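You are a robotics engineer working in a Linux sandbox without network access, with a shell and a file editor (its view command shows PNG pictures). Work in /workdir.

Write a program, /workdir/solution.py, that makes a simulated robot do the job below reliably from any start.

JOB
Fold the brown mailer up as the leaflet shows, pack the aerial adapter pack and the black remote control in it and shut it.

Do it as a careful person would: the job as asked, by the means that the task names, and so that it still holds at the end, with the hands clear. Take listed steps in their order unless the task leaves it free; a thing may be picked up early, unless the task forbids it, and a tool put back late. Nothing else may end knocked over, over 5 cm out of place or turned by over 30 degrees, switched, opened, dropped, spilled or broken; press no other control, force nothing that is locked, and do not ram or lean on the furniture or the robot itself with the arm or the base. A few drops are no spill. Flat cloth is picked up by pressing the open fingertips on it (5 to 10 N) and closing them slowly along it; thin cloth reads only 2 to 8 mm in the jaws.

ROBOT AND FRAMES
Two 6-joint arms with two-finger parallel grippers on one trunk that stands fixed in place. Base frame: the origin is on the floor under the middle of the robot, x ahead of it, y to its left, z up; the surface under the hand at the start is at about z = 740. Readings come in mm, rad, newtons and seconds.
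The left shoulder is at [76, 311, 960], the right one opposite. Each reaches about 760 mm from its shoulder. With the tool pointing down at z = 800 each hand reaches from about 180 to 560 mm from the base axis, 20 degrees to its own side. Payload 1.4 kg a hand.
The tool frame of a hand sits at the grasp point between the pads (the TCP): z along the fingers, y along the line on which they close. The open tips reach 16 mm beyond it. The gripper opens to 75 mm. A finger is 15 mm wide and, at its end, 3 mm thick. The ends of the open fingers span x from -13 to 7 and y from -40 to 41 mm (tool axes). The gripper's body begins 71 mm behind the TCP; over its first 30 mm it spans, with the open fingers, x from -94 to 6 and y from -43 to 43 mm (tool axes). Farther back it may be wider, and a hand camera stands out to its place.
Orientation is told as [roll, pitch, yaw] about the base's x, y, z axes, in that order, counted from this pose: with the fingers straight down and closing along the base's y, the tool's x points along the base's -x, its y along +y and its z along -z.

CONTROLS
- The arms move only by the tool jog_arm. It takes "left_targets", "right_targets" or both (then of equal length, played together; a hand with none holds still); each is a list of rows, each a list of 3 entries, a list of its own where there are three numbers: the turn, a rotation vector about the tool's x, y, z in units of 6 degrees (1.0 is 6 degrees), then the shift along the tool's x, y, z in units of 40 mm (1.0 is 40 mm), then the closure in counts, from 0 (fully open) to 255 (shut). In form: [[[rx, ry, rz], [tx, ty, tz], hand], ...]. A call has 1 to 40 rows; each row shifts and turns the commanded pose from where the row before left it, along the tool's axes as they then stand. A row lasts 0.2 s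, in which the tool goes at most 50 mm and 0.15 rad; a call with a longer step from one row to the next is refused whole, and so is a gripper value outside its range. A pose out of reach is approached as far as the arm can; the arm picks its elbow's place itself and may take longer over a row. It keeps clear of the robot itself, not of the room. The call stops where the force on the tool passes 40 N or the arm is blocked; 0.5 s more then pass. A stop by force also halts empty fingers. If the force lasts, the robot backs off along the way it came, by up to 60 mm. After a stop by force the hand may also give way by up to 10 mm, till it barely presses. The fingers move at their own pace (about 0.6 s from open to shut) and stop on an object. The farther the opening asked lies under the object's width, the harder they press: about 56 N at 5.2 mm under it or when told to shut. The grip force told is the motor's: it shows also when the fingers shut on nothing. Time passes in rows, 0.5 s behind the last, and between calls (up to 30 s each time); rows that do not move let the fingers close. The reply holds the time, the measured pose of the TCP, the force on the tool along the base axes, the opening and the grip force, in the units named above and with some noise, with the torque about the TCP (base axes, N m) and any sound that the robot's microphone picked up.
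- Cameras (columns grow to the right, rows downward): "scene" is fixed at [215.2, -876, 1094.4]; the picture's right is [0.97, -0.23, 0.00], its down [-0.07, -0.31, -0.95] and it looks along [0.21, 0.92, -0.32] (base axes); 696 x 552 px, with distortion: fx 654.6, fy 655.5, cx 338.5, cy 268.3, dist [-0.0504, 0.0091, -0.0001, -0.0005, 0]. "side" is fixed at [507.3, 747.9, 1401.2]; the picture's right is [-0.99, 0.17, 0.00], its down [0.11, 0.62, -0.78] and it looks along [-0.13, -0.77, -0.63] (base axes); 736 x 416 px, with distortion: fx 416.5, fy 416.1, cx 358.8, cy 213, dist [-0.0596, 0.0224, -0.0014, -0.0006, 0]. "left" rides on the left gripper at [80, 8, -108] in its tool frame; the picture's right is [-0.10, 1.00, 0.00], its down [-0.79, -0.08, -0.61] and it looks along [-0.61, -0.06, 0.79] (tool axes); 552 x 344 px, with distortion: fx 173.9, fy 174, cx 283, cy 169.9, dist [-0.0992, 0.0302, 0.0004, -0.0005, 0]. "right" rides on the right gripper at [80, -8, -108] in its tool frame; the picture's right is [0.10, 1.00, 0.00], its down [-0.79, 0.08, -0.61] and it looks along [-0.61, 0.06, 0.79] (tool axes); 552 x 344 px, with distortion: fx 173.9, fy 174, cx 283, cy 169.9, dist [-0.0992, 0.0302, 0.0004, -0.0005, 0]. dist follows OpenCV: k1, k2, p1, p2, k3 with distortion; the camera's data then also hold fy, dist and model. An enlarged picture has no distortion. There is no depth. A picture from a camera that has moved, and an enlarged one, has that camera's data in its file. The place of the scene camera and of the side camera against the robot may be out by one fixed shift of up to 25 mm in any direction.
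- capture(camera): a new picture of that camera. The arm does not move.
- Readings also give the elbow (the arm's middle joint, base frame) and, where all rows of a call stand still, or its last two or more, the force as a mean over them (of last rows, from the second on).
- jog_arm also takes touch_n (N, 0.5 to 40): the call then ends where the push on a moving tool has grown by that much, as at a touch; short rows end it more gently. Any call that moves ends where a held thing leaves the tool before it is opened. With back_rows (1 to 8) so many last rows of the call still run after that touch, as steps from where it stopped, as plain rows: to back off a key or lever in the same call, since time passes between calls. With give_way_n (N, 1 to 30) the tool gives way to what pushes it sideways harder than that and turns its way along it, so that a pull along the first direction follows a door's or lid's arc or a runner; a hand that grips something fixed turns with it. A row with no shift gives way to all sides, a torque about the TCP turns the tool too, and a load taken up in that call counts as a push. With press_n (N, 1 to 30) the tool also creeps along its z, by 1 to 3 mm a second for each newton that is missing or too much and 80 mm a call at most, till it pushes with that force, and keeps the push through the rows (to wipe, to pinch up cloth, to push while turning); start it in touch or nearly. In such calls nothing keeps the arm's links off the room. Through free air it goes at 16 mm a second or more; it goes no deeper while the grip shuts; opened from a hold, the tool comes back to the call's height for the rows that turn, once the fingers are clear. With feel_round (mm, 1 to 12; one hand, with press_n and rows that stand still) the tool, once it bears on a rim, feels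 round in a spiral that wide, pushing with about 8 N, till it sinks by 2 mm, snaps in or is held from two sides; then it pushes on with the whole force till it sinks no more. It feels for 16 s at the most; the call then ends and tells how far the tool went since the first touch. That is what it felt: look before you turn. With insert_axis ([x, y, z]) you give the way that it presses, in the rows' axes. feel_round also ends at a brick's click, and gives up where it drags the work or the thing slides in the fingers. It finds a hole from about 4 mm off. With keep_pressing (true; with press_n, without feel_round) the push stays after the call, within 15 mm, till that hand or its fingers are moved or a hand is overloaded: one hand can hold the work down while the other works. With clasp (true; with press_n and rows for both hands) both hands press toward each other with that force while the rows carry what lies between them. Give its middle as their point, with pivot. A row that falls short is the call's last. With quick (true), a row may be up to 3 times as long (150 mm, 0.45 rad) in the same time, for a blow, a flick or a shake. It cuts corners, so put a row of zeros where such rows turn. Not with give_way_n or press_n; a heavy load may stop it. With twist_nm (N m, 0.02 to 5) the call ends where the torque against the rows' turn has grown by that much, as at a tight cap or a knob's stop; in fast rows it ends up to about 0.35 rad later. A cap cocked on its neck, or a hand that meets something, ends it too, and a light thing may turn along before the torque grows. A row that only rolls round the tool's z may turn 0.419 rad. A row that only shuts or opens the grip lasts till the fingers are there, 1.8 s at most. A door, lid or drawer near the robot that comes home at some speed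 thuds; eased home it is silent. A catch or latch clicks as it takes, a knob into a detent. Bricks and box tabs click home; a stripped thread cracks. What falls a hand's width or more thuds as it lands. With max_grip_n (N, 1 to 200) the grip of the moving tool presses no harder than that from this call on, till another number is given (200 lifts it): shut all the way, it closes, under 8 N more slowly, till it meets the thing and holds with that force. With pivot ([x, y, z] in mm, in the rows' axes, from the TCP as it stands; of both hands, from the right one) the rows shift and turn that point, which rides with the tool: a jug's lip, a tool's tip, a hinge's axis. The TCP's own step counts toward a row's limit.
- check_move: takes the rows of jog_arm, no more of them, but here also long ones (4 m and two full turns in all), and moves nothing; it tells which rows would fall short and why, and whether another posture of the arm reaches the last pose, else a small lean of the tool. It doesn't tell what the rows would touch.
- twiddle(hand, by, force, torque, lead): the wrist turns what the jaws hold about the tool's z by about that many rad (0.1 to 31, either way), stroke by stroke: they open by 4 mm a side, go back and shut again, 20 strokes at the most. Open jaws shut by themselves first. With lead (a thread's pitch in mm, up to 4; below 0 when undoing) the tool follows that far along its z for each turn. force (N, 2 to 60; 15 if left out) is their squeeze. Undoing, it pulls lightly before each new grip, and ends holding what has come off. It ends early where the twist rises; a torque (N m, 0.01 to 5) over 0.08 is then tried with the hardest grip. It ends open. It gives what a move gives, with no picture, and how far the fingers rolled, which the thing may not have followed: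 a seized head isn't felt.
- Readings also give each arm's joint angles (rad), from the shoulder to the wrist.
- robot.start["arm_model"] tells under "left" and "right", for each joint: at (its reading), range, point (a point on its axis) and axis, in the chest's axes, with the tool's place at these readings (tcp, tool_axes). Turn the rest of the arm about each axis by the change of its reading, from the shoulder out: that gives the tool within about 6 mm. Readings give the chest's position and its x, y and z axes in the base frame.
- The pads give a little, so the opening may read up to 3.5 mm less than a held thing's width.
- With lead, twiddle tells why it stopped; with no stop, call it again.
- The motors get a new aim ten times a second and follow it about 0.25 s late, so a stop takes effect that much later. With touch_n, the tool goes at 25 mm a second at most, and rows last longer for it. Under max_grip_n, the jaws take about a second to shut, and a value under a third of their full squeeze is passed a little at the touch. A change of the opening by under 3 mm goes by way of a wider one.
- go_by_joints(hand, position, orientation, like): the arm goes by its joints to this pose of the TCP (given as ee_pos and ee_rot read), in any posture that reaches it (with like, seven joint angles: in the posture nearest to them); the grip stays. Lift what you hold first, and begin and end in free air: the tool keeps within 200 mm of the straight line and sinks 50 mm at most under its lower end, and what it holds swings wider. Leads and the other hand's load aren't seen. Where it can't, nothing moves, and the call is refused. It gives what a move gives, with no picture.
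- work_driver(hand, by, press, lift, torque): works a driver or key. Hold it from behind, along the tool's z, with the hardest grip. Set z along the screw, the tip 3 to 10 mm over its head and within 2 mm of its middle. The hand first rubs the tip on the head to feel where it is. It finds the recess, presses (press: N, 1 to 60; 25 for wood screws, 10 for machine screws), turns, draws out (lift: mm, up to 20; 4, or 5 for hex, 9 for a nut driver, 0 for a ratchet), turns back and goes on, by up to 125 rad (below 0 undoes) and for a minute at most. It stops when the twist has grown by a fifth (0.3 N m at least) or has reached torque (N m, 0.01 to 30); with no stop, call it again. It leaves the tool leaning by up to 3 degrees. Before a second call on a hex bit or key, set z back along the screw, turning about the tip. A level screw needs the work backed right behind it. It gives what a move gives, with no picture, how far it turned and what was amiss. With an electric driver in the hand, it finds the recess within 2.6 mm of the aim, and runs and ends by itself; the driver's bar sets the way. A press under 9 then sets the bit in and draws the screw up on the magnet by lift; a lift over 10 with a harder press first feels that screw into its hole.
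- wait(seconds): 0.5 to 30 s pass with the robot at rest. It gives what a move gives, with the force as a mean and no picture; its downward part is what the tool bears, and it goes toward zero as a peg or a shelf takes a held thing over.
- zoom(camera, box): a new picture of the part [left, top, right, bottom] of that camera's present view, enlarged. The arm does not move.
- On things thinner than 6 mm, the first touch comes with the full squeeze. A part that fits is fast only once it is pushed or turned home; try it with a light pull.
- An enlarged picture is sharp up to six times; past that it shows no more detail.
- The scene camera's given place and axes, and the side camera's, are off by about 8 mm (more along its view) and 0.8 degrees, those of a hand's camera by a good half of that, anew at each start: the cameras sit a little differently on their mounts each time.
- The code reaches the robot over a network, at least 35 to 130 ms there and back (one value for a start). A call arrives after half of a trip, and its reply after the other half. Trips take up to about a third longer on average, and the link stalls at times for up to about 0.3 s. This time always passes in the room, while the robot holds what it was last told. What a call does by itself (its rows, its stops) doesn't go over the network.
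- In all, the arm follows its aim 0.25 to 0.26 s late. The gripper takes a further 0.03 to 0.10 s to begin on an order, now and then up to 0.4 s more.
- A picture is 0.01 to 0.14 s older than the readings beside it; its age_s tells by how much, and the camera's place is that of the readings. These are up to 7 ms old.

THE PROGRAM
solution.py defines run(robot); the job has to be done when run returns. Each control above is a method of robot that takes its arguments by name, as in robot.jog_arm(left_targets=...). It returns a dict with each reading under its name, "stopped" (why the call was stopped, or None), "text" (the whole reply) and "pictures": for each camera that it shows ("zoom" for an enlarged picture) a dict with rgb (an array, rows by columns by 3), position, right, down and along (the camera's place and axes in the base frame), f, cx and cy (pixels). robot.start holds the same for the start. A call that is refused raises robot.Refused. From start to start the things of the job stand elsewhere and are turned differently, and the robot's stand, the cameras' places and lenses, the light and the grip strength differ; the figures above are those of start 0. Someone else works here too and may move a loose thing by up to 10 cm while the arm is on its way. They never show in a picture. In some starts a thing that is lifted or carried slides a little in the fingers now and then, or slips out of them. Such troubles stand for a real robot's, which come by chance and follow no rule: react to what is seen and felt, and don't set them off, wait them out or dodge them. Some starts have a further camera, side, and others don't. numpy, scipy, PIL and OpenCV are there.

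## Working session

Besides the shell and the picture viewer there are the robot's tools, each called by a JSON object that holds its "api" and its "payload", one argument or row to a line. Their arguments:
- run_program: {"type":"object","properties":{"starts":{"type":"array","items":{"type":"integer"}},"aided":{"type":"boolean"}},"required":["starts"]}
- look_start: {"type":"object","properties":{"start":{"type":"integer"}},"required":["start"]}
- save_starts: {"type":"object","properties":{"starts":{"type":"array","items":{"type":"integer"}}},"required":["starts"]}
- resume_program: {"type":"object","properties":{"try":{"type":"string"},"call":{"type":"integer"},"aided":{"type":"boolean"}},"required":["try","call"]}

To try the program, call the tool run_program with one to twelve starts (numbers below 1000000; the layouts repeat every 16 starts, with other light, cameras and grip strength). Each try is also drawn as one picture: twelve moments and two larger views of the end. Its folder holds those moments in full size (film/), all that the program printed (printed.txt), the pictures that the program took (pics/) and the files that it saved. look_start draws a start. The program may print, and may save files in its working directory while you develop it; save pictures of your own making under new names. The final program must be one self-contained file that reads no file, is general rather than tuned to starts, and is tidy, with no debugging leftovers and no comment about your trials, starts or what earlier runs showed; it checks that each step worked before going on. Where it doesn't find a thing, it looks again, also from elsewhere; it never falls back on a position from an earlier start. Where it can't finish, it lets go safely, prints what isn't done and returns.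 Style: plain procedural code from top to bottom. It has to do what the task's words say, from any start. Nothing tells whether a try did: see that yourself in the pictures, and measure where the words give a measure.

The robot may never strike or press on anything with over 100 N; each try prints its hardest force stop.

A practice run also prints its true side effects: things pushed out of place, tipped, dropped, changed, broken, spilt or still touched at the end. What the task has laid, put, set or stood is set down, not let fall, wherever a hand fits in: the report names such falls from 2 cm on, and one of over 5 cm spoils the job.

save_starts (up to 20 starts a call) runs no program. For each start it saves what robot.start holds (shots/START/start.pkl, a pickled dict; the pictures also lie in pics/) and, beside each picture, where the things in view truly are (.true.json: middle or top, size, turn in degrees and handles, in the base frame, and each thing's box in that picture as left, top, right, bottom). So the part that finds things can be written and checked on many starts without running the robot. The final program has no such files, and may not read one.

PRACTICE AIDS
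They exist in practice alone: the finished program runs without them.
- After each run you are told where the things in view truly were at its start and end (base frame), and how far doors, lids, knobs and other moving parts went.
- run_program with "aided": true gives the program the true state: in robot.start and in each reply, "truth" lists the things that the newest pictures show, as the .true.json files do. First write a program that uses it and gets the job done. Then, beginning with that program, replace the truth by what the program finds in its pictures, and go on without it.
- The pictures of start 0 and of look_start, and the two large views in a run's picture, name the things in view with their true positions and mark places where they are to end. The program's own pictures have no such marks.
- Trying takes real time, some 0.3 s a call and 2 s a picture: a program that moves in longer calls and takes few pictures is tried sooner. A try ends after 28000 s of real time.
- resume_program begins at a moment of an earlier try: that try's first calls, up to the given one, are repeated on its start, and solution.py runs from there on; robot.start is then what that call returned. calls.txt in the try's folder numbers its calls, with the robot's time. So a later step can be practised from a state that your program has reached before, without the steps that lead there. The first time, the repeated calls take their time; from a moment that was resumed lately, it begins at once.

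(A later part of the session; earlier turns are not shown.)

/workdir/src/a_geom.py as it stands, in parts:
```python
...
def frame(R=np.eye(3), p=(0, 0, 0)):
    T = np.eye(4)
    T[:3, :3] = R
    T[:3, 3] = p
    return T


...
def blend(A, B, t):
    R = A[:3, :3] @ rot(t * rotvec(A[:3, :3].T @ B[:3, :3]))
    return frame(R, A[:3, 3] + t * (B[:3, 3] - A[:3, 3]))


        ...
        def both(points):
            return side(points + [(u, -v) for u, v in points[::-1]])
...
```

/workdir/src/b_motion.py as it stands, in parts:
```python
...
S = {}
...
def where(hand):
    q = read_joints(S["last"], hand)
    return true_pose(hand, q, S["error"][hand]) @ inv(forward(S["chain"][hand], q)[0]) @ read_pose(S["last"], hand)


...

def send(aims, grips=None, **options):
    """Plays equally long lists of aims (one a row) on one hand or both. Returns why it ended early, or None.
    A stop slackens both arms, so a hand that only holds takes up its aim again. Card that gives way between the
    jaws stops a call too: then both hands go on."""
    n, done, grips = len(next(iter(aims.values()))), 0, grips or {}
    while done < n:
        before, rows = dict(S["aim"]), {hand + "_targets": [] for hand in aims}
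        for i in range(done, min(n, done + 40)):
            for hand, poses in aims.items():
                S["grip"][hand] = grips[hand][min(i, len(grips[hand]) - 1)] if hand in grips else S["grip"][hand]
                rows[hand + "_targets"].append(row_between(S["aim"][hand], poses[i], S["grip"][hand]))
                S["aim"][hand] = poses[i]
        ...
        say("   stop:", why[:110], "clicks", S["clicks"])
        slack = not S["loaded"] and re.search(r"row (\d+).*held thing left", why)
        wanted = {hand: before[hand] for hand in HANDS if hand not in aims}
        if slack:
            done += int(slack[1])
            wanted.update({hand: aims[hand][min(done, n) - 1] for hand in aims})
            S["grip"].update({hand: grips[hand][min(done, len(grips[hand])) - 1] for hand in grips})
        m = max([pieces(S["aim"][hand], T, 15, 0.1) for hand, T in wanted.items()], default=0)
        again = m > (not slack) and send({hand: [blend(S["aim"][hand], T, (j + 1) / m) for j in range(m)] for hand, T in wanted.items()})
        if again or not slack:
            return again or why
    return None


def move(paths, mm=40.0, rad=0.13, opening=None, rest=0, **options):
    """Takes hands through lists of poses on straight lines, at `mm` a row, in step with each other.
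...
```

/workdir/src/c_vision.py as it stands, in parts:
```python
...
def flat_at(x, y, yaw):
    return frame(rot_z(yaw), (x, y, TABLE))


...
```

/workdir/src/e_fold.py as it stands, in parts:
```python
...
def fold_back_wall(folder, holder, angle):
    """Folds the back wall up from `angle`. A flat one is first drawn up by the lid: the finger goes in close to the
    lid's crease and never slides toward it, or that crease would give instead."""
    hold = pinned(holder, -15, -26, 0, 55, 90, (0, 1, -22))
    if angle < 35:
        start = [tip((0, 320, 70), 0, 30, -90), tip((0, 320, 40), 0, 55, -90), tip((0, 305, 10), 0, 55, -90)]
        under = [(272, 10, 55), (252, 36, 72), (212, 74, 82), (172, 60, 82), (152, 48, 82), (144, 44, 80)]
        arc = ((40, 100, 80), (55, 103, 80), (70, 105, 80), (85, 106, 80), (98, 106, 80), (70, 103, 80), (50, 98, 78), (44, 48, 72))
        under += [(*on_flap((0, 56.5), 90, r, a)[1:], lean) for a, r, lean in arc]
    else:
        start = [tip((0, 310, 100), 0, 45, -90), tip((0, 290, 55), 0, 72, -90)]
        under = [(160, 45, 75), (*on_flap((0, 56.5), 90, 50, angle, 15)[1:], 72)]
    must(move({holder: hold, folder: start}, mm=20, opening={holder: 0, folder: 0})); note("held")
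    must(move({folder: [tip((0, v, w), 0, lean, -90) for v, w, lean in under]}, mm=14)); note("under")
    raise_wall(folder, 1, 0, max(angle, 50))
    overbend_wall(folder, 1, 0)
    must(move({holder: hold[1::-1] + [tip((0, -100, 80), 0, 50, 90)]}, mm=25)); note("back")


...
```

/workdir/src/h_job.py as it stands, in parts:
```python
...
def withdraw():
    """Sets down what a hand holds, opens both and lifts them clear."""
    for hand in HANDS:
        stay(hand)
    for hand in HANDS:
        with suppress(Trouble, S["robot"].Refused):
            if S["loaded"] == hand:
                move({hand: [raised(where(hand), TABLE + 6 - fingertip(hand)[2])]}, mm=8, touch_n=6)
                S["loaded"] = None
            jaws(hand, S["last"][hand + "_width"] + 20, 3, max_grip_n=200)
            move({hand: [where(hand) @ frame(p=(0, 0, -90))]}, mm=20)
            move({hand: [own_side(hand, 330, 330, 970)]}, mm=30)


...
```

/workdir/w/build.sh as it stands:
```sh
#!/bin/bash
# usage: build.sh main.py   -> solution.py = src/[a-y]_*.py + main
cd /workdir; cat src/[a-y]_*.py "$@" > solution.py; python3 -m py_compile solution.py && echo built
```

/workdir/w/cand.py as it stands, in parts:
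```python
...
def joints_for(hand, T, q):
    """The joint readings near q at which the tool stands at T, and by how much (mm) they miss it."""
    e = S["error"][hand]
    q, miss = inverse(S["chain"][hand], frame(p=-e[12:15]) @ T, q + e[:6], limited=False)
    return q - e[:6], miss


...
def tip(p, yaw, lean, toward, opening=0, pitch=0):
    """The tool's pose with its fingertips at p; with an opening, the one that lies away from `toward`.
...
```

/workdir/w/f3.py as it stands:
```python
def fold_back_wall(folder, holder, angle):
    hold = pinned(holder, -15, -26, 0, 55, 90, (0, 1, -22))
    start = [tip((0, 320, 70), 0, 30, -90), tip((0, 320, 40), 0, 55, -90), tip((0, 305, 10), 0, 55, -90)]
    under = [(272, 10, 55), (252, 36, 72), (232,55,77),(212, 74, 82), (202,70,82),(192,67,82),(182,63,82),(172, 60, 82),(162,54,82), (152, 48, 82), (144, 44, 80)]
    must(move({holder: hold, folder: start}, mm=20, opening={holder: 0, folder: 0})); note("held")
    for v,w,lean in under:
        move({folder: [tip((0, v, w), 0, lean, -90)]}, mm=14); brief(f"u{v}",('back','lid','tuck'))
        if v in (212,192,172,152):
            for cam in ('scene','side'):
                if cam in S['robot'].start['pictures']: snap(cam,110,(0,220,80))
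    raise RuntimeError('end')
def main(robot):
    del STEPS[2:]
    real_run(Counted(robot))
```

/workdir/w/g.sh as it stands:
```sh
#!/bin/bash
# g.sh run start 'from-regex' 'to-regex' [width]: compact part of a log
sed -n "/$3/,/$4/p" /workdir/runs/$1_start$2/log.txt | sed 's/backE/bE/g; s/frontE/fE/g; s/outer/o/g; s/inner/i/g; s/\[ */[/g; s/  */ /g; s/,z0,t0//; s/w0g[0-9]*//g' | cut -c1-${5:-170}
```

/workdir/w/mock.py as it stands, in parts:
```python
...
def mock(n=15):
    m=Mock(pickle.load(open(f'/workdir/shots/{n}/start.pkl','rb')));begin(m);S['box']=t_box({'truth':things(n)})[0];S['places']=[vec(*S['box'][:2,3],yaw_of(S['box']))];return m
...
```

View /workdir/w/m.png

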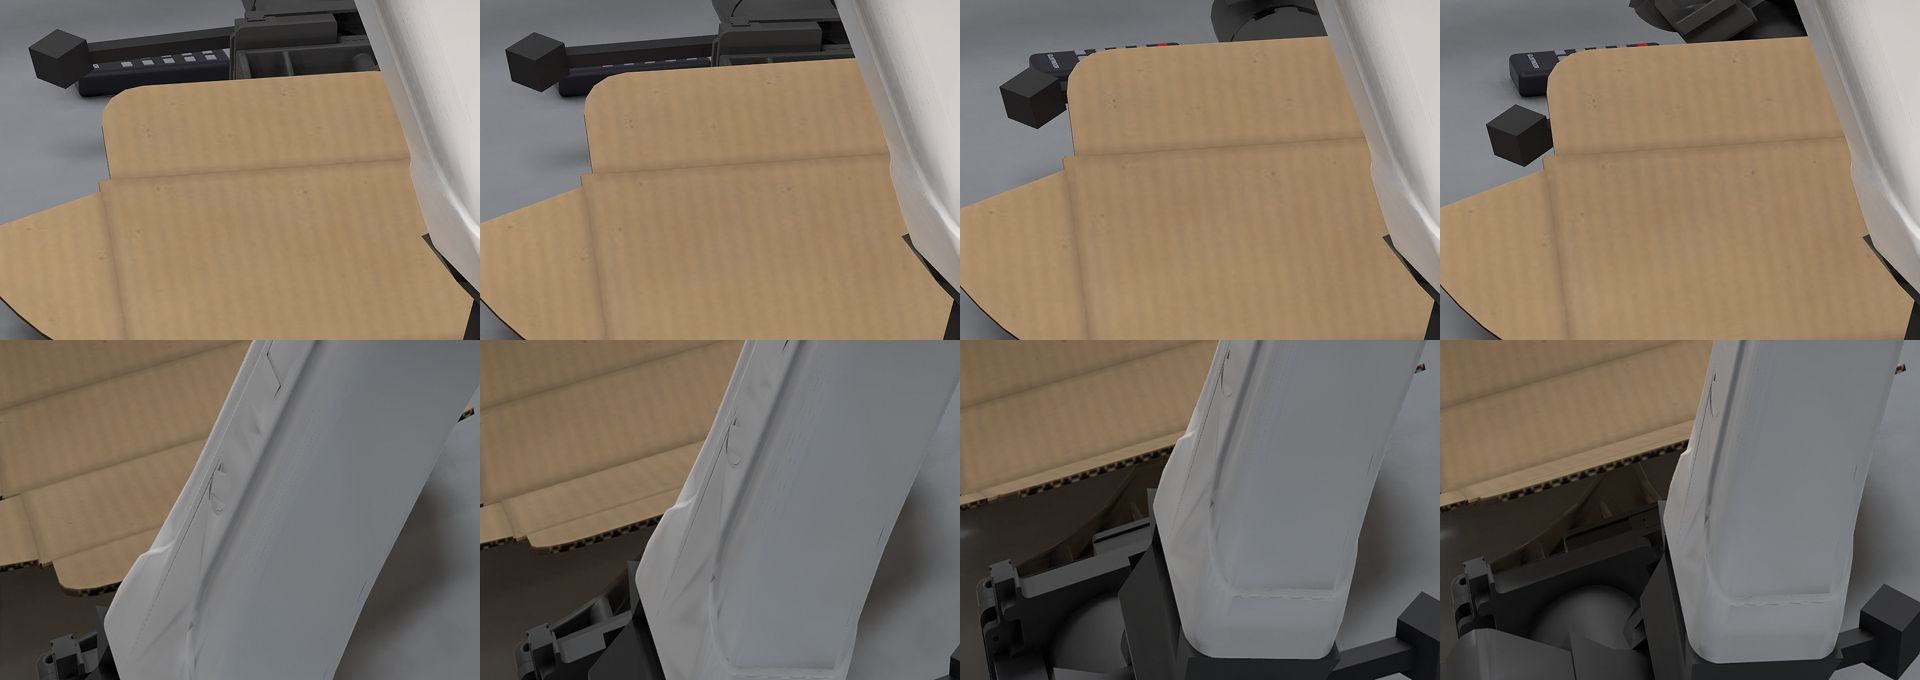

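```bash
cd /workdir && grep -h "held thing" runs/086*/log.txt | head -2 | cut -c1-150; python3 - <<'EOF'
import re
p='src/e_fold.py';s=open(p).read()
s=s.replace("under = [(272, 10, 55), (252, 36, 72), (212, 74, 82), (172, 60, 82), (152, 48, 82), (144, 44, 80)]",
"under = [(272, 10, 55), (252, 36, 72), (226, 68, 87), (202, 78, 91), (172, 60, 87), (152, 48, 82), (144, 44, 80)]")
s=s.replace('''    """Folds the back wall up from `angle`. A flat one is first drawn up by the lid: the finger goes in close to the
    lid's crease and never slides toward it, or that crease would give instead."""''',
'''    """Folds the back wall up from `angle`. A flat one is first drawn up by the lid. The hand goes in level, so that the
    tuck flap's edge clears it. It lifts close to the lid's crease and never slides toward it, or that one would give."""''')
open(p,'w').write(s)
p='src/b_motion.py';s=open(p).read()
s=s.replace('''def send(aims, grips=None, **options):
    """Plays equally long lists of aims (one a row) on one hand or both. Returns why it ended early, or None.
    A stop slackens both arms, so a hand that only holds takes up its aim again. Card that gives way between the
    jaws stops a call too: then both hands go on."""''','''def send(aims, grips=None, jolts=1, **options):
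    """Plays equally long lists of aims (one a row) on one hand or both. Returns why it ended early, or None.
    A stop slackens both arms, so a hand that only holds takes up its aim again. Both hands go on where it was only
    card giving way between the jaws, and after as many other stops as `jolts` allows."""''')
s=s.replace('''        slack = not S["loaded"] and re.search(r"row (\\d+).*held thing left", why)
''','''        jolts -= "held thing left" not in why
        slack = not S["loaded"] and jolts >= 0 and re.search(r"stopped in row (\\d+)", why)
''')
s=s.replace('''        again = m > (not slack) and send({hand: [blend(S["aim"][hand], T, (j + 1) / m) for j in range(m)] for hand, T in wanted.items()})
''','''        back = {hand: [blend(S["aim"][hand], T, (j + 1) / m) for j in range(m)] for hand, T in wanted.items()}
        again = m > (not slack) and send(back, jolts=0)
''')
open(p,'w').write(s)
p='src/h_job.py';s=open(p).read()
s=s.replace('''            move({hand: [where(hand) @ frame(p=(0, 0, -90))]}, mm=20)
            move({hand: [own_side''','''            send({hand: [S["aim"][hand] @ frame(p=(0, 0, -mm)) for mm in range(15, 91, 15)]}, jolts=0)
        with suppress(Trouble, S["robot"].Refused):
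            move({hand: [own_side''')
open(p,'w').write(s)
p='w/f3.py';s=open(p).read()
s=s.replace("(232,55,77),(212, 74, 82), (202,70,82),(192,67,82),(182,63,82),(172, 60, 82),(162,54,82),","(239,52,80),(226, 68, 87),(214,73,89), (202,78,91),(192,72,90),(182,66,88),(172, 60, 87),(162,54,84),").replace("v in (212,192,172,152)","v in (202,182)")
open(p,'w').write(s)
EOF
cat w/t20.py | head -40; w/build.sh w/dev.py w/f3.py
```

```text
   stop: stopped in row 21 (left hand): the held thing left the tool; the commanded pose is now the measured one clicks 0
   stop: stopped in row 3 (left hand): the held thing left the tool; the commanded pose is now the measured one clicks 0
exec(open('/workdir/w/col.py').read());exec(open('/workdir/w/mock.py').read())
import os
FF=bool(os.environ.get("FF"))
import os
def truth_of(n,name):
    t=[t for t in things(n) if t['name']==name][0]
    return flat_at(*t['centre'][:2],t['yaw']+90*(t['size'][1]>t['size'][0]))
def seen_thing(*a): pass
def stage(n): pass
def dump(*a): pass
def glance(n): pass
def relocate(d=None): both_look(385,215,925,opening=0);note('look');return {**{k:90 for k in PANELS},'lid':90*('tuck' in (d or {}))},[]
def packed(*a): return True
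def follow_blank(): both_look(350,140,900)
def say(*a): pass
def spot_thing(pics,name,near=None): return S['things'].get(name,truth_of(N,name))
def survey():
    for p in SURVEY+GAUGING: both_look(*p)
    S['robot'].near={};S['robot'].worst={}
    return [1]
def leaflet_foot(p): return float(os.environ.get('FOOT',650))
def search_mailer(p,B,*a): return B,{}
def sight_blank(p): return 1
j0=jaws
def jaws(hand,opening,rows=2,**o):
    m=S['robot']
    if o.get('max_grip_n')==30: m.hold[hand]=44 if hand=='right' else 39
    if o.get('max_grip_n')==200: m.hold[hand]=0
    w=j0(hand,opening,rows,**o)
    return w if o or opening else 6
for N in map(int,sys.argv[2:]):
    m=mock(N);print('start',N)
    try:
        lay_out()
        if sys.argv[1]=='all': [st() for _,st in STEPS[1:]]
    except Trouble as e: print('TROUBLE',e)
    print('t',m.t)
built
```

{"api": "run_program", "payload": {
  "starts": [104,96],
  "aided": true
}}

```text
start 104: the program ran to its end; ended at 114 s after 68 calls; force stops 0; side effects: none; picture: runs/091_start104/film.png
truly, at the start (base frame, mm): brown mailer middle [386.0, -33.0, 741.0], turned 15.0 degrees; aerial adapter pack middle [444.0, -325.0, 750.0], turned -4.0 degrees; brown mailer inside top [385.0, -30.0, 743.0], turned 15.0 degrees; black remote control middle [373.0, 340.0, 749.0], turned -91.0 degrees; brown mailer lid middle [340.0, 135.0, 741.0], turned to -0.0 degrees (shut 90.0, open 0.0); brown mailer back wall middle [363.0, 52.0, 741.0], turned to -0.0 degrees (shut 90.0, open 0.0); brown mailer left lid wing middle [238.0, 107.0, 741.0], turned to 0.0 degrees (shut 90.0, open 0.0); brown mailer left back ear middle [252.0, 20.0, 741.0], turned to 0.0 degrees (shut 90.0, open 0.0); brown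 mailer tuck flap middle [318.0, 215.0, 741.0], turned to -0.0 degrees (shut 90.0, open 0.0); brown mailer right lid wing middle [441.0, 163.0, 741.0], turned to 0.0 degrees (shut 90.0, open 0.0); brown mailer right back ear middle [474.0, 81.0, 741.0], turned to 0.0 degrees (shut 90.0, open 0.0); brown mailer left outer wall middle [265.0, -66.0, 741.0], turned to -0.0 degrees (shut 90.0, open 0.0); brown mailer left wall top middle [232.0, -76.0, 741.0], turned to 0.0 degrees (shut 90.0, open 0.0); brown mailer left inner wall middle [199.0, -85.0, 741.0], turned to 0.0 degrees (shut 90.0, open 0.0); brown mailer left front ear middle [298.0, -147.0, 741.0], turned to -0.0 degrees (shut 90.0, open 0.0); brown mailer right outer wall middle [506.0, 0.0, 741.0], turned to -0.0 degrees (shut 90.0, open 0.0)
truly, at the end (base frame, mm): brown mailer middle [404.0, -92.0, 742.0], turned -3.0 degrees; aerial adapter pack middle [400.0, -426.0, 750.0], turned 0.0 degrees; brown mailer inside top [404.0, -88.0, 743.0], turned -3.0 degrees; black remote control middle [405.0, 422.0, 749.0], turned -90.0 degrees; brown mailer tuck flap middle [418.0, 162.0, 770.0], turned to 1.1 degrees (shut 90.0, open 0.0); brown mailer left front ear middle [284.0, -172.0, 742.0], turned to 0.0 degrees (shut 90.0, open 0.0); brown mailer front wall middle [399.0, -179.0, 742.0], turned to 1.2 degrees (shut 90.0, open 0.0); brown mailer left lid wing middle [308.0, 88.0, 753.0], turned to 1.0 degrees (shut 90.0, open 0.0); brown mailer right front ear middle [514.0, -184.0, 742.0], turned to 0.2 degrees (shut 90.0, open 0.0); brown mailer left outer wall middle [279.0, -85.0, 742.0], turned to 0.0 degrees (shut 90.0, open 0.0); brown mailer lid middle [413.0, 82.0, 753.0], turned to 11.6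 degrees (shut 90.0, open 0.0); brown mailer left wall top middle [244.0, -83.0, 742.0], turned to -0.0 degrees (shut 90.0, open 0.0); brown mailer left inner wall middle [210.0, -81.0, 742.0], turned to -0.0 degrees (shut 90.0, open 0.0); brown mailer right outer wall middle [529.0, -98.0, 742.0], turned to -0.0 degrees (shut 90.0, open 0.0); brown mailer right lid wing middle [519.0, 76.0, 753.0], turned to 0.1 degrees (shut 90.0, open 0.0); brown mailer right wall top middle [564.0, -100.0, 742.0], turned to 0.0 degrees (shut 90.0, open 0.0)
truly, parts that move: brown mailer lid turns from 90 (shut) to 0 (open) degrees: -0 at the start, -0 to 33.3 on the way, 11.6 at the end; brown mailer back wall turns from 90 (shut) to 0 (open) degrees: -0 at the start, -0.1 to 4.4 on the way, -0 at the end; brown mailer left lid wing turns from 90 (shut) to 0 (open) degrees: 0 at the start, 0 to 5.3 on the way, 1 at the end; brown mailer left back ear turns from 90 (shut) to 0 (open) degrees: 0 at the start, 0 to 0.2 on the way, 0.2 at the end; brown mailer tuck flap turns from 90 (shut) to 0 (open) degrees: -0 at the start, -0 to 1.1 on the way, 1.1 at the end; brown mailer right lid wing turns from 90 (shut) to 0 (open) degrees: 0 at the start, 0 to 0.1 on the way, 0.1 at the end; brown mailer right back ear turns from 90 (shut) to 0 (open) degrees: 0 at the start, 0 to 0.1 on the way, 0.1 at the end; brown mailer left outer wall turns from 90 (shut) to 0 (open) degrees: -0 at the start, -0 to -0 on the way, 0 at the end
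Stopped, as the left hand does not reach [418. 154. 809.]. Not done: fold the back wall.

start 96: the program ran to its end; ended at 123 s after 70 calls; force stops 0; side effects: none; picture: runs/091_start96/film.png
truly, at the start (base frame, mm): brown mailer middle [388.0, 44.0, 741.0], turned 121.0 degrees; aerial adapter pack middle [436.0, -421.0, 750.0], turned 39.0 degrees; brown mailer inside top [385.0, 42.0, 743.0], turned 121.0 degrees; black remote control middle [423.0, 341.0, 749.0], turned -9.0 degrees; brown mailer left lid wing middle [292.0, -136.0, 741.0], turned to 0.0 degrees (shut 90.0, open 0.0); brown mailer left back ear middle [373.0, -99.0, 741.0], turned to 0.0 degrees (shut 90.0, open 0.0); brown mailer lid middle [238.0, -45.0, 741.0], turned to -0.0 degrees (shut 90.0, open 0.0); brown mailer back wall middle [313.0, -1.0, 741.0], turned to -0.0 degrees (shut 90.0, open 0.0); brown mailer left outer wall middle [452.0, -63.0, 741.0], turned to -0.0 degrees (shut 90.0, open 0.0); brown mailer tuck flap middle [167.0, -88.0, 741.0], turned to -0.0 degrees (shut 90.0, open 0.0); brown mailer left wall top middle [470.0, -93.0, 741.0], turned to 0.0 degrees (shut 90.0, open 0.0); brown mailer left inner wall middle [488.0, -123.0, 741.0], turned to 0.0 degrees (shut 90.0, open 0.0); brown mailer right lid wing middle [184.0, 45.0, 741.0], turned to 0.0 degrees (shut 90.0, open 0.0); brown mailer right back ear middle [255.0, 98.0, 741.0], turned to 0.0 degrees (shut 90.0, open 0.0); brown mailer left front ear middle [522.0, -10.0, 741.0], turned to -0.0 degrees (shut 90.0, open 0.0); brown mailer front wall middle [464.0, 89.0, 741.0], turned to 0.0 degrees (shut 90.0, open 0.0)
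truly, at the end (base frame, mm): brown mailer middle [366.0, 96.0, 742.0], turned 180.0 degrees; aerial adapter pack middle [404.0, -423.0, 750.0], turned 1.0 degrees; brown mailer inside top [366.0, 92.0, 743.0], turned 180.0 degrees; black remote control middle [400.0, 425.0, 749.0], turned -90.0 degrees; brown mailer tuck flap middle [366.0, -159.0, 763.0], turned to 1.0 degrees (shut 90.0, open 0.0); brown mailer front wall middle [366.0, 184.0, 742.0], turned to 0.9 degrees (shut 90.0, open 0.0); brown mailer right front ear middle [251.0, 183.0, 742.0], turned to 0.0 degrees (shut 90.0, open 0.0); brown mailer left front ear middle [481.0, 183.0, 742.0], turned to 0.4 degrees (shut 90.0, open 0.0); brown mailer lid middle [366.0, -78.0, 750.0], turned to 9.1 degrees (shut 90.0, open 0.0); brown mailer right outer wall middle [241.0, 96.0, 742.0], turned to 0.0 degrees (shut 90.0, open 0.0); brown mailer right lid wing middle [260.0, -78.0, 750.0], turned to 1.0 degrees (shut 90.0, open 0.0); brown mailer right wall top middle [206.0, 96.0, 742.0], turned to -0.0 degrees (shut 90.0, open 0.0); brown mailer left lid wing middle [471.0, -78.0, 750.0], turned to 0.1 degrees (shut 90.0, open 0.0); brown mailer right inner wall middle [172.0, 96.0, 742.0], turned to 0.0 degrees (shut 90.0, open 0.0); brown mailer left outer wall middle [491.0, 96.0, 742.0], turned to 0.0 degrees (shut 90.0, open 0.0); brown mailer left wall top middle [526.0, 96.0, 742.0], turned to -0.0 degrees (shut 90.0, open 0.0)
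truly, parts that move: brown mailer left lid wing turns from 90 (shut) to 0 (open) degrees: 0 at the start, 0 to 0.1 on the way, 0.1 at the end; brown mailer left back ear turns from 90 (shut) to 0 (open) degrees: 0 at the start, 0 to 0.3 on the way, 0.3 at the end; brown mailer lid turns from 90 (shut) to 0 (open) degrees: -0 at the start, -0 to 31.9 on the way, 9.1 at the end; brown mailer back wall turns from 90 (shut) to 0 (open) degrees: -0 at the start, -0 to 8.5 on the way, 2.4 at the end; brown mailer left outer wall turns from 90 (shut) to 0 (open) degrees: -0 at the start, -0 to 0.1 on the way, 0 at the end; brown mailer tuck flap turns from 90 (shut) to 0 (open) degrees: -0 at the start, -0 to 1 on the way, 1 at the end; brown mailer left wall top turns from 90 (shut) to 0 (open) degrees: 0 at the start, 0 to 0 on the way, -0 at the end; brown mailer left inner wall turns from 90 (shut) to 0 (open) degrees: 0 at the start, 0 to 0 on the way, 0 at the end
Stopped, as the right hand does not reach [ 369. -149.  813.]. Not done: fold the back wall.
```

```bash
cd /workdir && for s in 104 96; do w/g.sh 091 $s '^held' 'EXC' 130; done
```

```text
held t=97 L[1 305 12]F[1 0 0] R[-17 -29 -2]F[1 -1 22] off-1,-0,0 lid=9
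u272 back=-0 lid=9 tuck=0 L[0 273 9]F[2 1 -1]w0 R[-17 -29 -2]F[1 1 23]w0 off-1,-2,0,t0
u252 back=1 lid=16 tuck=0 L[1 254 36]F[-3 0 2]w0 R[-17 -29 -2]F[1 0 22]w0 off-1,-2,0,t0
u239 back=4 lid=17 tuck=1 L[0 241 51]F[-1 0 0]w0 R[-17 -29 -2]F[1 1 22]w0 off-1,-2,0,t0
EXC Trouble('the left hand does not reach [418. 154. 809.]') ['fold_back_wall:move({folder: [tip((0, v, w), 0, lean, -90)]}, mm=',
held t=105 L[18 -29 -3]F[-2 3 20] R[-1 307 11]F[0 -1 0] off-1,-3,1 lid=8
u272 back=-0 lid=8 tuck=0 L[18 -29 -3]F[-1 2 20]w0 R[1 273 8]F[0 0 0]w0 off-1,-3,1,t0
u252 back=1 lid=15 tuck=0 L[18 -29 -3]F[-2 2 21]w0 R[1 254 35]F[1 1 0]w0 off-1,-3,1,t0
u239 back=4 lid=17 tuck=1 L[18 -29 -3]F[-1 1 21]w0 R[1 242 51]F[2 -2 1]w0 off-1,-3,1,t0
u226 back=8 lid=21 tuck=1 L[18 -29 -3]F[-1 1 20]w0 R[-12 232 73]F[0 -1 2]w0 off-1,-3,1,t0
EXC Trouble('the right hand does not reach [369. -149. 813.]') ['fold_back_wall:move({folder: [tip((0, v, w), 0, lean, -90)]}, mm=
```

```bash
cd /workdir && cat > w/t22.py <<'EOF'
exec(open('/workdir/w/col.py').read());exec(open('/workdir/w/mock.py').read())
m=mock(0)
for s,h in ((1,'left'),(-1,'right')):
  S['flip']=s
  for x,y in ((360,-83),(400,-83),(415,-99),(415,-67)):
    S['box']=flat_at(x,y*s,90*s-90);q=S['usual'][h];o=[]
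    for v,w,l in [(320,70,30),(305,10,55),(272, 10, 55), (252, 36, 72), (212,74,82),(232,70,78), (204, 100, 80),(204,100,78), (172, 63, 82), (152, 48, 82), (144, 44, 80)]:
        q,miss=joints_for(h,tip((0,v,w),0,l,-90),q);lo,hi=S['chain'][h]['range'].T
        r=np.minimum(q-lo,hi-q);o.append(f"{r.argmin()}:{np.degrees(r.min()):.0f}")
    print(h,x,y,*o)
EOF
python3 w/t22.py 2>&1 | tail -9
```

```text
left 360 -83 3:46 4:35 4:33 4:17 4:6 4:11 4:8 4:10 4:7 4:10 4:12
left 400 -83 3:41 4:34 4:33 4:17 4:6 4:11 4:8 4:10 4:7 4:9 4:11
left 415 -99 3:41 4:34 4:33 4:16 4:6 4:10 4:8 4:10 4:8 4:10 4:13
left 415 -67 3:37 4:35 4:34 4:18 4:7 4:11 4:8 4:10 4:6 4:7 4:10
right 360 -83 3:46 4:35 4:34 4:17 4:6 4:11 4:8 4:10 4:7 4:10 4:12
right 400 -83 3:41 4:34 4:33 4:17 4:6 4:11 4:8 4:10 4:7 4:9 4:11
right 415 -99 3:41 4:34 4:33 4:16 4:6 4:10 4:8 4:10 4:8 4:10 4:13
right 415 -67 3:37 4:35 4:34 4:18 4:7 4:11 4:8 4:10 4:6 4:7 4:10
```

```bash
cd /workdir && python3 - <<'EOF'
p='src/e_fold.py';s=open(p).read()
s=s.replace("under = [(272, 10, 55), (252, 36, 72), (226, 68, 87), (202, 78, 91), (172, 60, 87), (152, 48, 82), (144, 44, 80)]",
"under = [(272, 10, 55), (252, 36, 72), (236, 70, 78), (206, 100, 80), (172, 66, 82), (152, 48, 82), (144, 44, 80)]")
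s=s.replace('''A flat one is first drawn up by the lid. The hand goes in level, so that the
    tuck flap's edge clears it. It lifts close to the lid's crease and never slides toward it, or that one would give."""''',
'''A flat one is first drawn up by the lid. The finger raises that till the tuck
    flap's edge clears the hand, and then lifts close to the lid's crease, or that crease would give instead."""''')
open(p,'w').write(s)
p='w/f3.py';s=open(p).read()
import re
s=re.sub(r"under = \[.*\]","under = [(272, 10, 55), (252, 36, 72), (236, 70, 78), (221,85,79),(206, 100, 80), (195,89,81),(184,78,81),(172, 66, 82), (152, 48, 82), (144, 44, 80)]",s).replace("(202,182)","(206,184)")
open(p,'w').write(s)
EOF
w/build.sh w/dev.py w/f3.py
```

```text
built
```

{"api": "run_program", "payload": {
  "starts": [104,96],
  "aided": true
}}

```text
start 104: the program ran to its end; ended at 108 s after 70 calls; force stops 0; side effects: kit box is still touched; kit box lid is still touched; picture: runs/092_start104/film.png
truly, at the start (base frame, mm): brown mailer middle [386.0, -33.0, 741.0], turned 15.0 degrees; aerial adapter pack middle [444.0, -325.0, 750.0], turned -4.0 degrees; brown mailer inside top [385.0, -30.0, 743.0], turned 15.0 degrees; black remote control middle [373.0, 340.0, 749.0], turned -91.0 degrees; brown mailer lid middle [340.0, 135.0, 741.0], turned to -0.0 degrees (shut 90.0, open 0.0); brown mailer back wall middle [363.0, 52.0, 741.0], turned to -0.0 degrees (shut 90.0, open 0.0); brown mailer left lid wing middle [238.0, 107.0, 741.0], turned to 0.0 degrees (shut 90.0, open 0.0); brown mailer left back ear middle [252.0, 20.0, 741.0], turned to 0.0 degrees (shut 90.0, open 0.0); brown mailer tuck flap middle [318.0, 215.0, 741.0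], turned to -0.0 degrees (shut 90.0, open 0.0); brown mailer right lid wing middle [441.0, 163.0, 741.0], turned to 0.0 degrees (shut 90.0, open 0.0); brown mailer right back ear middle [474.0, 81.0, 741.0], turned to 0.0 degrees (shut 90.0, open 0.0); brown mailer left outer wall middle [265.0, -66.0, 741.0], turned to -0.0 degrees (shut 90.0, open 0.0); brown mailer left wall top middle [232.0, -76.0, 741.0], turned to 0.0 degrees (shut 90.0, open 0.0); brown mailer left inner wall middle [199.0, -85.0, 741.0], turned to 0.0 degrees (shut 90.0, open 0.0); brown mailer left front ear middle [298.0, -147.0, 741.0], turned to -0.0 degrees (shut 90.0, open 0.0); brown mailer right outer wall middle [506.0, 0.0, 741.0], turned to -0.0 degrees (shut 90.0, open 0.0)
truly, at the end (base frame, mm): brown mailer middle [403.0, -89.0, 741.0], turned -3.0 degrees; aerial adapter pack middle [401.0, -426.0, 750.0], turned 0.0 degrees; brown mailer inside top [403.0, -85.0, 743.0], turned -3.0 degrees; black remote control middle [403.0, 422.0, 749.0], turned -89.0 degrees; brown mailer lid middle [411.0, 69.0, 790.0], turned to 36.7 degrees (shut 90.0, open 0.0); brown mailer front wall middle [399.0, -176.0, 742.0], turned to 0.1 degrees (shut 90.0, open 0.0); brown mailer tuck flap middle [414.0, 127.0, 849.0], turned to 0.9 degrees (shut 90.0, open 0.0); brown mailer back wall middle [408.0, -1.0, 746.0], turned to 8.5 degrees (shut 90.0, open 0.0); brown mailer right lid wing middle [516.0, 64.0, 790.0], turned to 0.1 degrees (shut 90.0, open 0.0); brown mailer left lid wing middle [306.0, 74.0, 790.0], turned to 1.1 degrees (shut 90.0, open 0.0); brown mailer left front ear middle [284.0, -169.0, 742.0], turned to 0.0 degrees (shut 90.0, open 0.0); brown mailer left outer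 wall middle [278.0, -82.0, 742.0], turned to 0.0 degrees (shut 90.0, open 0.0); brown mailer right front ear middle [514.0, -181.0, 742.0], turned to 0.2 degrees (shut 90.0, open 0.0); brown mailer right back ear middle [522.0, -8.0, 746.0], turned to 0.1 degrees (shut 90.0, open 0.0); brown mailer right outer wall middle [528.0, -95.0, 742.0], turned to 0.1 degrees (shut 90.0, open 0.0); brown mailer left back ear middle [293.0, 3.0, 746.0], turned to 0.2 degrees (shut 90.0, open 0.0)
truly, parts that move: brown mailer lid turns from 90 (shut) to 0 (open) degrees: -0 at the start, -0 to 44.9 on the way, 36.7 at the end; brown mailer back wall turns from 90 (shut) to 0 (open) degrees: -0 at the start, -0 to 12.7 on the way, 8.5 at the end; brown mailer left lid wing turns from 90 (shut) to 0 (open) degrees: 0 at the start, 0 to 6.9 on the way, 1.1 at the end; brown mailer left back ear turns from 90 (shut) to 0 (open) degrees: 0 at the start, 0 to 0.2 on the way, 0.2 at the end; brown mailer tuck flap turns from 90 (shut) to 0 (open) degrees: -0 at the start, -0 to 1.2 on the way, 0.9 at the end; brown mailer right lid wing turns from 90 (shut) to 0 (open) degrees: 0 at the start, 0 to 0.1 on the way, 0.1 at the end; brown mailer right back ear turns from 90 (shut) to 0 (open) degrees: 0 at the start, 0 to 0.1 on the way, 0.1 at the end; brown mailer left outer wall turns from 90 (shut) to 0 (open) degrees: -0 at the start, -0 to -0 on the way, 0 at the end

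start 96: the program ran to its end; ended at 115 s after 71 calls; force stops 0; side effects: kit box is still touched; kit box lid is still touched; picture: runs/092_start96/film.png
truly, at the start (base frame, mm): brown mailer middle [388.0, 44.0, 741.0], turned 121.0 degrees; aerial adapter pack middle [436.0, -421.0, 750.0], turned 39.0 degrees; brown mailer inside top [385.0, 42.0, 743.0], turned 121.0 degrees; black remote control middle [423.0, 341.0, 749.0], turned -9.0 degrees; brown mailer left lid wing middle [292.0, -136.0, 741.0], turned to 0.0 degrees (shut 90.0, open 0.0); brown mailer left back ear middle [373.0, -99.0, 741.0], turned to 0.0 degrees (shut 90.0, open 0.0); brown mailer lid middle [238.0, -45.0, 741.0], turned to -0.0 degrees (shut 90.0, open 0.0); brown mailer back wall middle [313.0, -1.0, 741.0], turned to -0.0 degrees (shut 90.0, open 0.0); brown mailer left outer wall middle [452.0, -63.0, 741.0], turned to -0.0 degrees (shut 90.0, open 0.0); brown mailer tuck flap middle [167.0, -88.0, 741.0], turned to -0.0 degrees (shut 90.0, open 0.0); brown mailer left wall top middle [470.0, -93.0, 741.0], turned to 0.0 degrees (shut 90.0, open 0.0); brown mailer left inner wall middle [488.0, -123.0, 741.0], turned to 0.0 degrees (shut 90.0, open 0.0); brown mailer right lid wing middle [184.0, 45.0, 741.0], turned to 0.0 degrees (shut 90.0, open 0.0); brown mailer right back ear middle [255.0, 98.0, 741.0], turned to 0.0 degrees (shut 90.0, open 0.0); brown mailer left front ear middle [522.0, -10.0, 741.0], turned to -0.0 degrees (shut 90.0, open 0.0); brown mailer front wall middle [464.0, 89.0, 741.0], turned to 0.0 degrees (shut 90.0, open 0.0)
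truly, at the end (base frame, mm): brown mailer middle [376.0, 79.0, 741.0], turned 179.0 degrees; aerial adapter pack middle [403.0, -423.0, 750.0], turned 1.0 degrees; brown mailer inside top [376.0, 75.0, 743.0], turned 179.0 degrees; black remote control middle [400.0, 426.0, 749.0], turned -89.0 degrees; brown mailer lid middle [374.0, -78.0, 790.0], turned to 36.7 degrees (shut 90.0, open 0.0); brown mailer front wall middle [377.0, 167.0, 742.0], turned to 0.1 degrees (shut 90.0, open 0.0); brown mailer tuck flap middle [373.0, -136.0, 849.0], turned to 0.9 degrees (shut 90.0, open 0.0); brown mailer back wall middle [375.0, -9.0, 746.0], turned to 8.6 degrees (shut 90.0, open 0.0); brown mailer right lid wing middle [269.0, -77.0, 791.0], turned to 1.0 degrees (shut 90.0, open 0.0); brown mailer left lid wing middle [479.0, -80.0, 790.0], turned to 0.1 degrees (shut 90.0, open 0.0); brown mailer right front ear middle [262.0, 167.0, 742.0], turned to 0.0 degrees (shut 90.0, open 0.0); brown mailer right outer wall middle [251.0, 81.0, 742.0], turned to 0.0 degrees (shut 90.0, open 0.0); brown mailer left front ear middle [492.0, 165.0, 742.0], turned to 0.4 degrees (shut 90.0, open 0.0); brown mailer right back ear middle [260.0, -6.0, 746.0], turned to 0.4 degrees (shut 90.0, open 0.0); brown mailer left back ear middle [490.0, -8.0, 746.0], turned to 0.2 degrees (shut 90.0, open 0.0); brown mailer left outer wall middle [501.0, 78.0, 742.0], turned to 0.0 degrees (shut 90.0, open 0.0)
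truly, parts that move: brown mailer left lid wing turns from 90 (shut) to 0 (open) degrees: 0 at the start, 0 to 0.1 on the way, 0.1 at the end; brown mailer left back ear turns from 90 (shut) to 0 (open) degrees: 0 at the start, 0 to 0.2 on the way, 0.2 at the end; brown mailer lid turns from 90 (shut) to 0 (open) degrees: -0 at the start, -0 to 43.4 on the way, 36.7 at the end; brown mailer back wall turns from 90 (shut) to 0 (open) degrees: -0 at the start, -0 to 13 on the way, 8.6 at the end; brown mailer left outer wall turns from 90 (shut) to 0 (open) degrees: -0 at the start, -0 to -0 on the way, 0 at the end; brown mailer tuck flap turns from 90 (shut) to 0 (open) degrees: -0 at the start, -0 to 1.2 on the way, 0.9 at the end; brown mailer left wall top turns from 90 (shut) to 0 (open) degrees: 0 at the start, 0 to 0 on the way, 0 at the end; brown mailer left inner wall turns from 90 (shut) to 0 (open) degrees: 0 at the start, 0 to 0 on the way, 0 at the end
```

```bash
cd /workdir && for s in 104 96; do w/g.sh 092 $s '^held' 'EXC' 130; done
```

```text
held t=97 L[0 306 12]F[-2 -2 1] R[-17 -29 -2]F[0 -1 25] off0,0,-0 lid=9
u272 back=-0 lid=9 tuck=0 L[0 273 9]F[1 1 -1]w0 R[-18 -29 -2]F[0 0 24]w0 off-1,-2,-0,t0
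u252 back=1 lid=16 tuck=0 L[1 254 37]F[0 0 0]w0 R[-18 -29 -2]F[1 0 23]w0 off-1,-2,-0,t0
u236 back=6 lid=20 tuck=1 L[0 239 66]F[1 1 -2]w0 R[-18 -29 -2]F[0 0 24]w0 off-1,-2,-0,t0
u221 back=9 lid=24 tuck=1 L[0 225 79]F[1 2 -2]w0 R[-18 -29 -2]F[0 0 24]w0 off-1,-2,-0,t0
u206 back=13 lid=28 tuck=1 L[0 210 93]F[1 2 -2]w0 R[-18 -29 -2]F[1 1 24]w0 off-1,-2,-0,t0
u195 back=12 lid=29 tuck=1 L[2 199 85]F[1 3 -1]w0 R[-18 -29 -2]F[-1 1 24]w0 off-1,-2,-0,t0
u184 back=7 lid=40 tuck=1 L[2 193 85]F[-2 5 2]w0 R[-18 -29 -2]F[0 1 23]w0 off-1,-2,-0,t0
u172 back=6 lid=45 tuck=1 L[2 177 79]F[-2 1 2]w0 R[-18 -29 -2]F[0 1 24]w0 off-1,-2,-0,t0
u152 back=8 lid=38 tuck=1 L[3 156 47]F[1 1 0]w0 R[-18 -29 -2]F[0 0 23]w0 off-1,-2,-0,t0
u144 back=8 lid=37 tuck=1 L[2 149 40]F[2 1 -3]w0 R[-18 -29 -2]F[0 0 24]w0 off-1,-2,-0,t0
EXC RuntimeError('end') ['run:step(); stage(step.__name__)', 'fold_back:fold_back_wall(folder, holder, found["back"])', "fold_back
held t=104 L[19 -30 -4]F[-2 -1 23] R[0 307 12]F[0 0 0] off0,-1,0 lid=9
u272 back=-0 lid=9 tuck=0 L[19 -30 -4]F[-2 1 22]w0 R[0 273 9]F[1 0 0]w0 off-1,-1,0,t0
u252 back=2 lid=15 tuck=1 L[18 -30 -3]F[-2 1 21]w0 R[0 253 36]F[1 0 0]w0 off-1,-1,0,t0
u236 back=6 lid=19 tuck=1 L[18 -30 -3]F[-2 1 21]w0 R[2 239 66]F[-1 3 -2]w0 off-1,-1,0,t0
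u221 back=10 lid=24 tuck=1 L[18 -30 -3]F[-1 0 20]w0 R[2 224 80]F[-1 3 -2]w0 off-1,-1,0,t0
u206 back=13 lid=28 tuck=1 L[18 -29 -3]F[-1 0 21]w0 R[0 208 94]F[0 1 -1]w0 off-1,-1,0,t0
u195 back=13 lid=29 tuck=1 L[18 -30 -3]F[-2 0 21]w0 R[-2 198 87]F[1 3 0]w0 off-1,-1,0,t0
u184 back=6 lid=43 tuck=1 L[18 -30 -3]F[-2 0 22]w0 R[-3 188 88]F[1 3 3]w0 off-1,-1,0,t0
u172 back=8 lid=40 tuck=1 L[18 -30 -3]F[-3 0 21]w0 R[0 174 68]F[0 2 0]w0 off-1,-1,0,t0
u152 back=8 lid=38 tuck=1 L[18 -30 -3]F[-2 0 21]w0 R[-2 155 47]F[0 1 0]w0 off-1,-1,0,t0
u144 back=9 lid=37 tuck=1 L[18 -30 -3]F[-3 0 21]w0 R[1 148 39]F[1 2 -1]w0 off-1,-1,0,t0
EXC RuntimeError('end') ['run:step(); stage(step.__name__)', 'fold_back:fold_back_wall(folder, holder, found["back"])', "fold_back
```

```bash
cd /workdir && python3 - <<'EOF'
p='src/e_fold.py';s=open(p).read()
s=s.replace("under = [(272, 10, 55), (252, 36, 72), (236, 70, 78), (206, 100, 80), (172, 66, 82), (152, 48, 82), (144, 44, 80)]",
"under = [(272, 10, 55), (250, 20, 68), (212, 34, 76), (186, 70, 82), (152, 48, 82), (144, 44, 80)]")
s=s.replace('''A flat one is first drawn up by the lid. The finger raises that till the tuck
    flap's edge clears the hand, and then lifts close to the lid's crease, or that crease would give instead."""''',
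'''A flat one is first drawn up by the lid. The fingertip passes low under the
    tuck flap's crease, where it would catch, and lifts close to the lid's crease, or that one would give instead."""''')
open(p,'w').write(s)
p='w/f3.py';s=open(p).read()
import re
s=re.sub(r"under = \[.*\]","under = [(272, 10, 55), (250, 20, 68), (237,25,71),(224,29,73),(212, 34, 76),(203,46,78),(195,58,80), (186, 70, 82), (169,59,82),(152, 48, 82), (144, 44, 80)]",s).replace("(206,184)","(224,212,195,186)")
open(p,'w').write(s)
EOF
w/build.sh w/dev.py w/f3.py
```

```text
built
```

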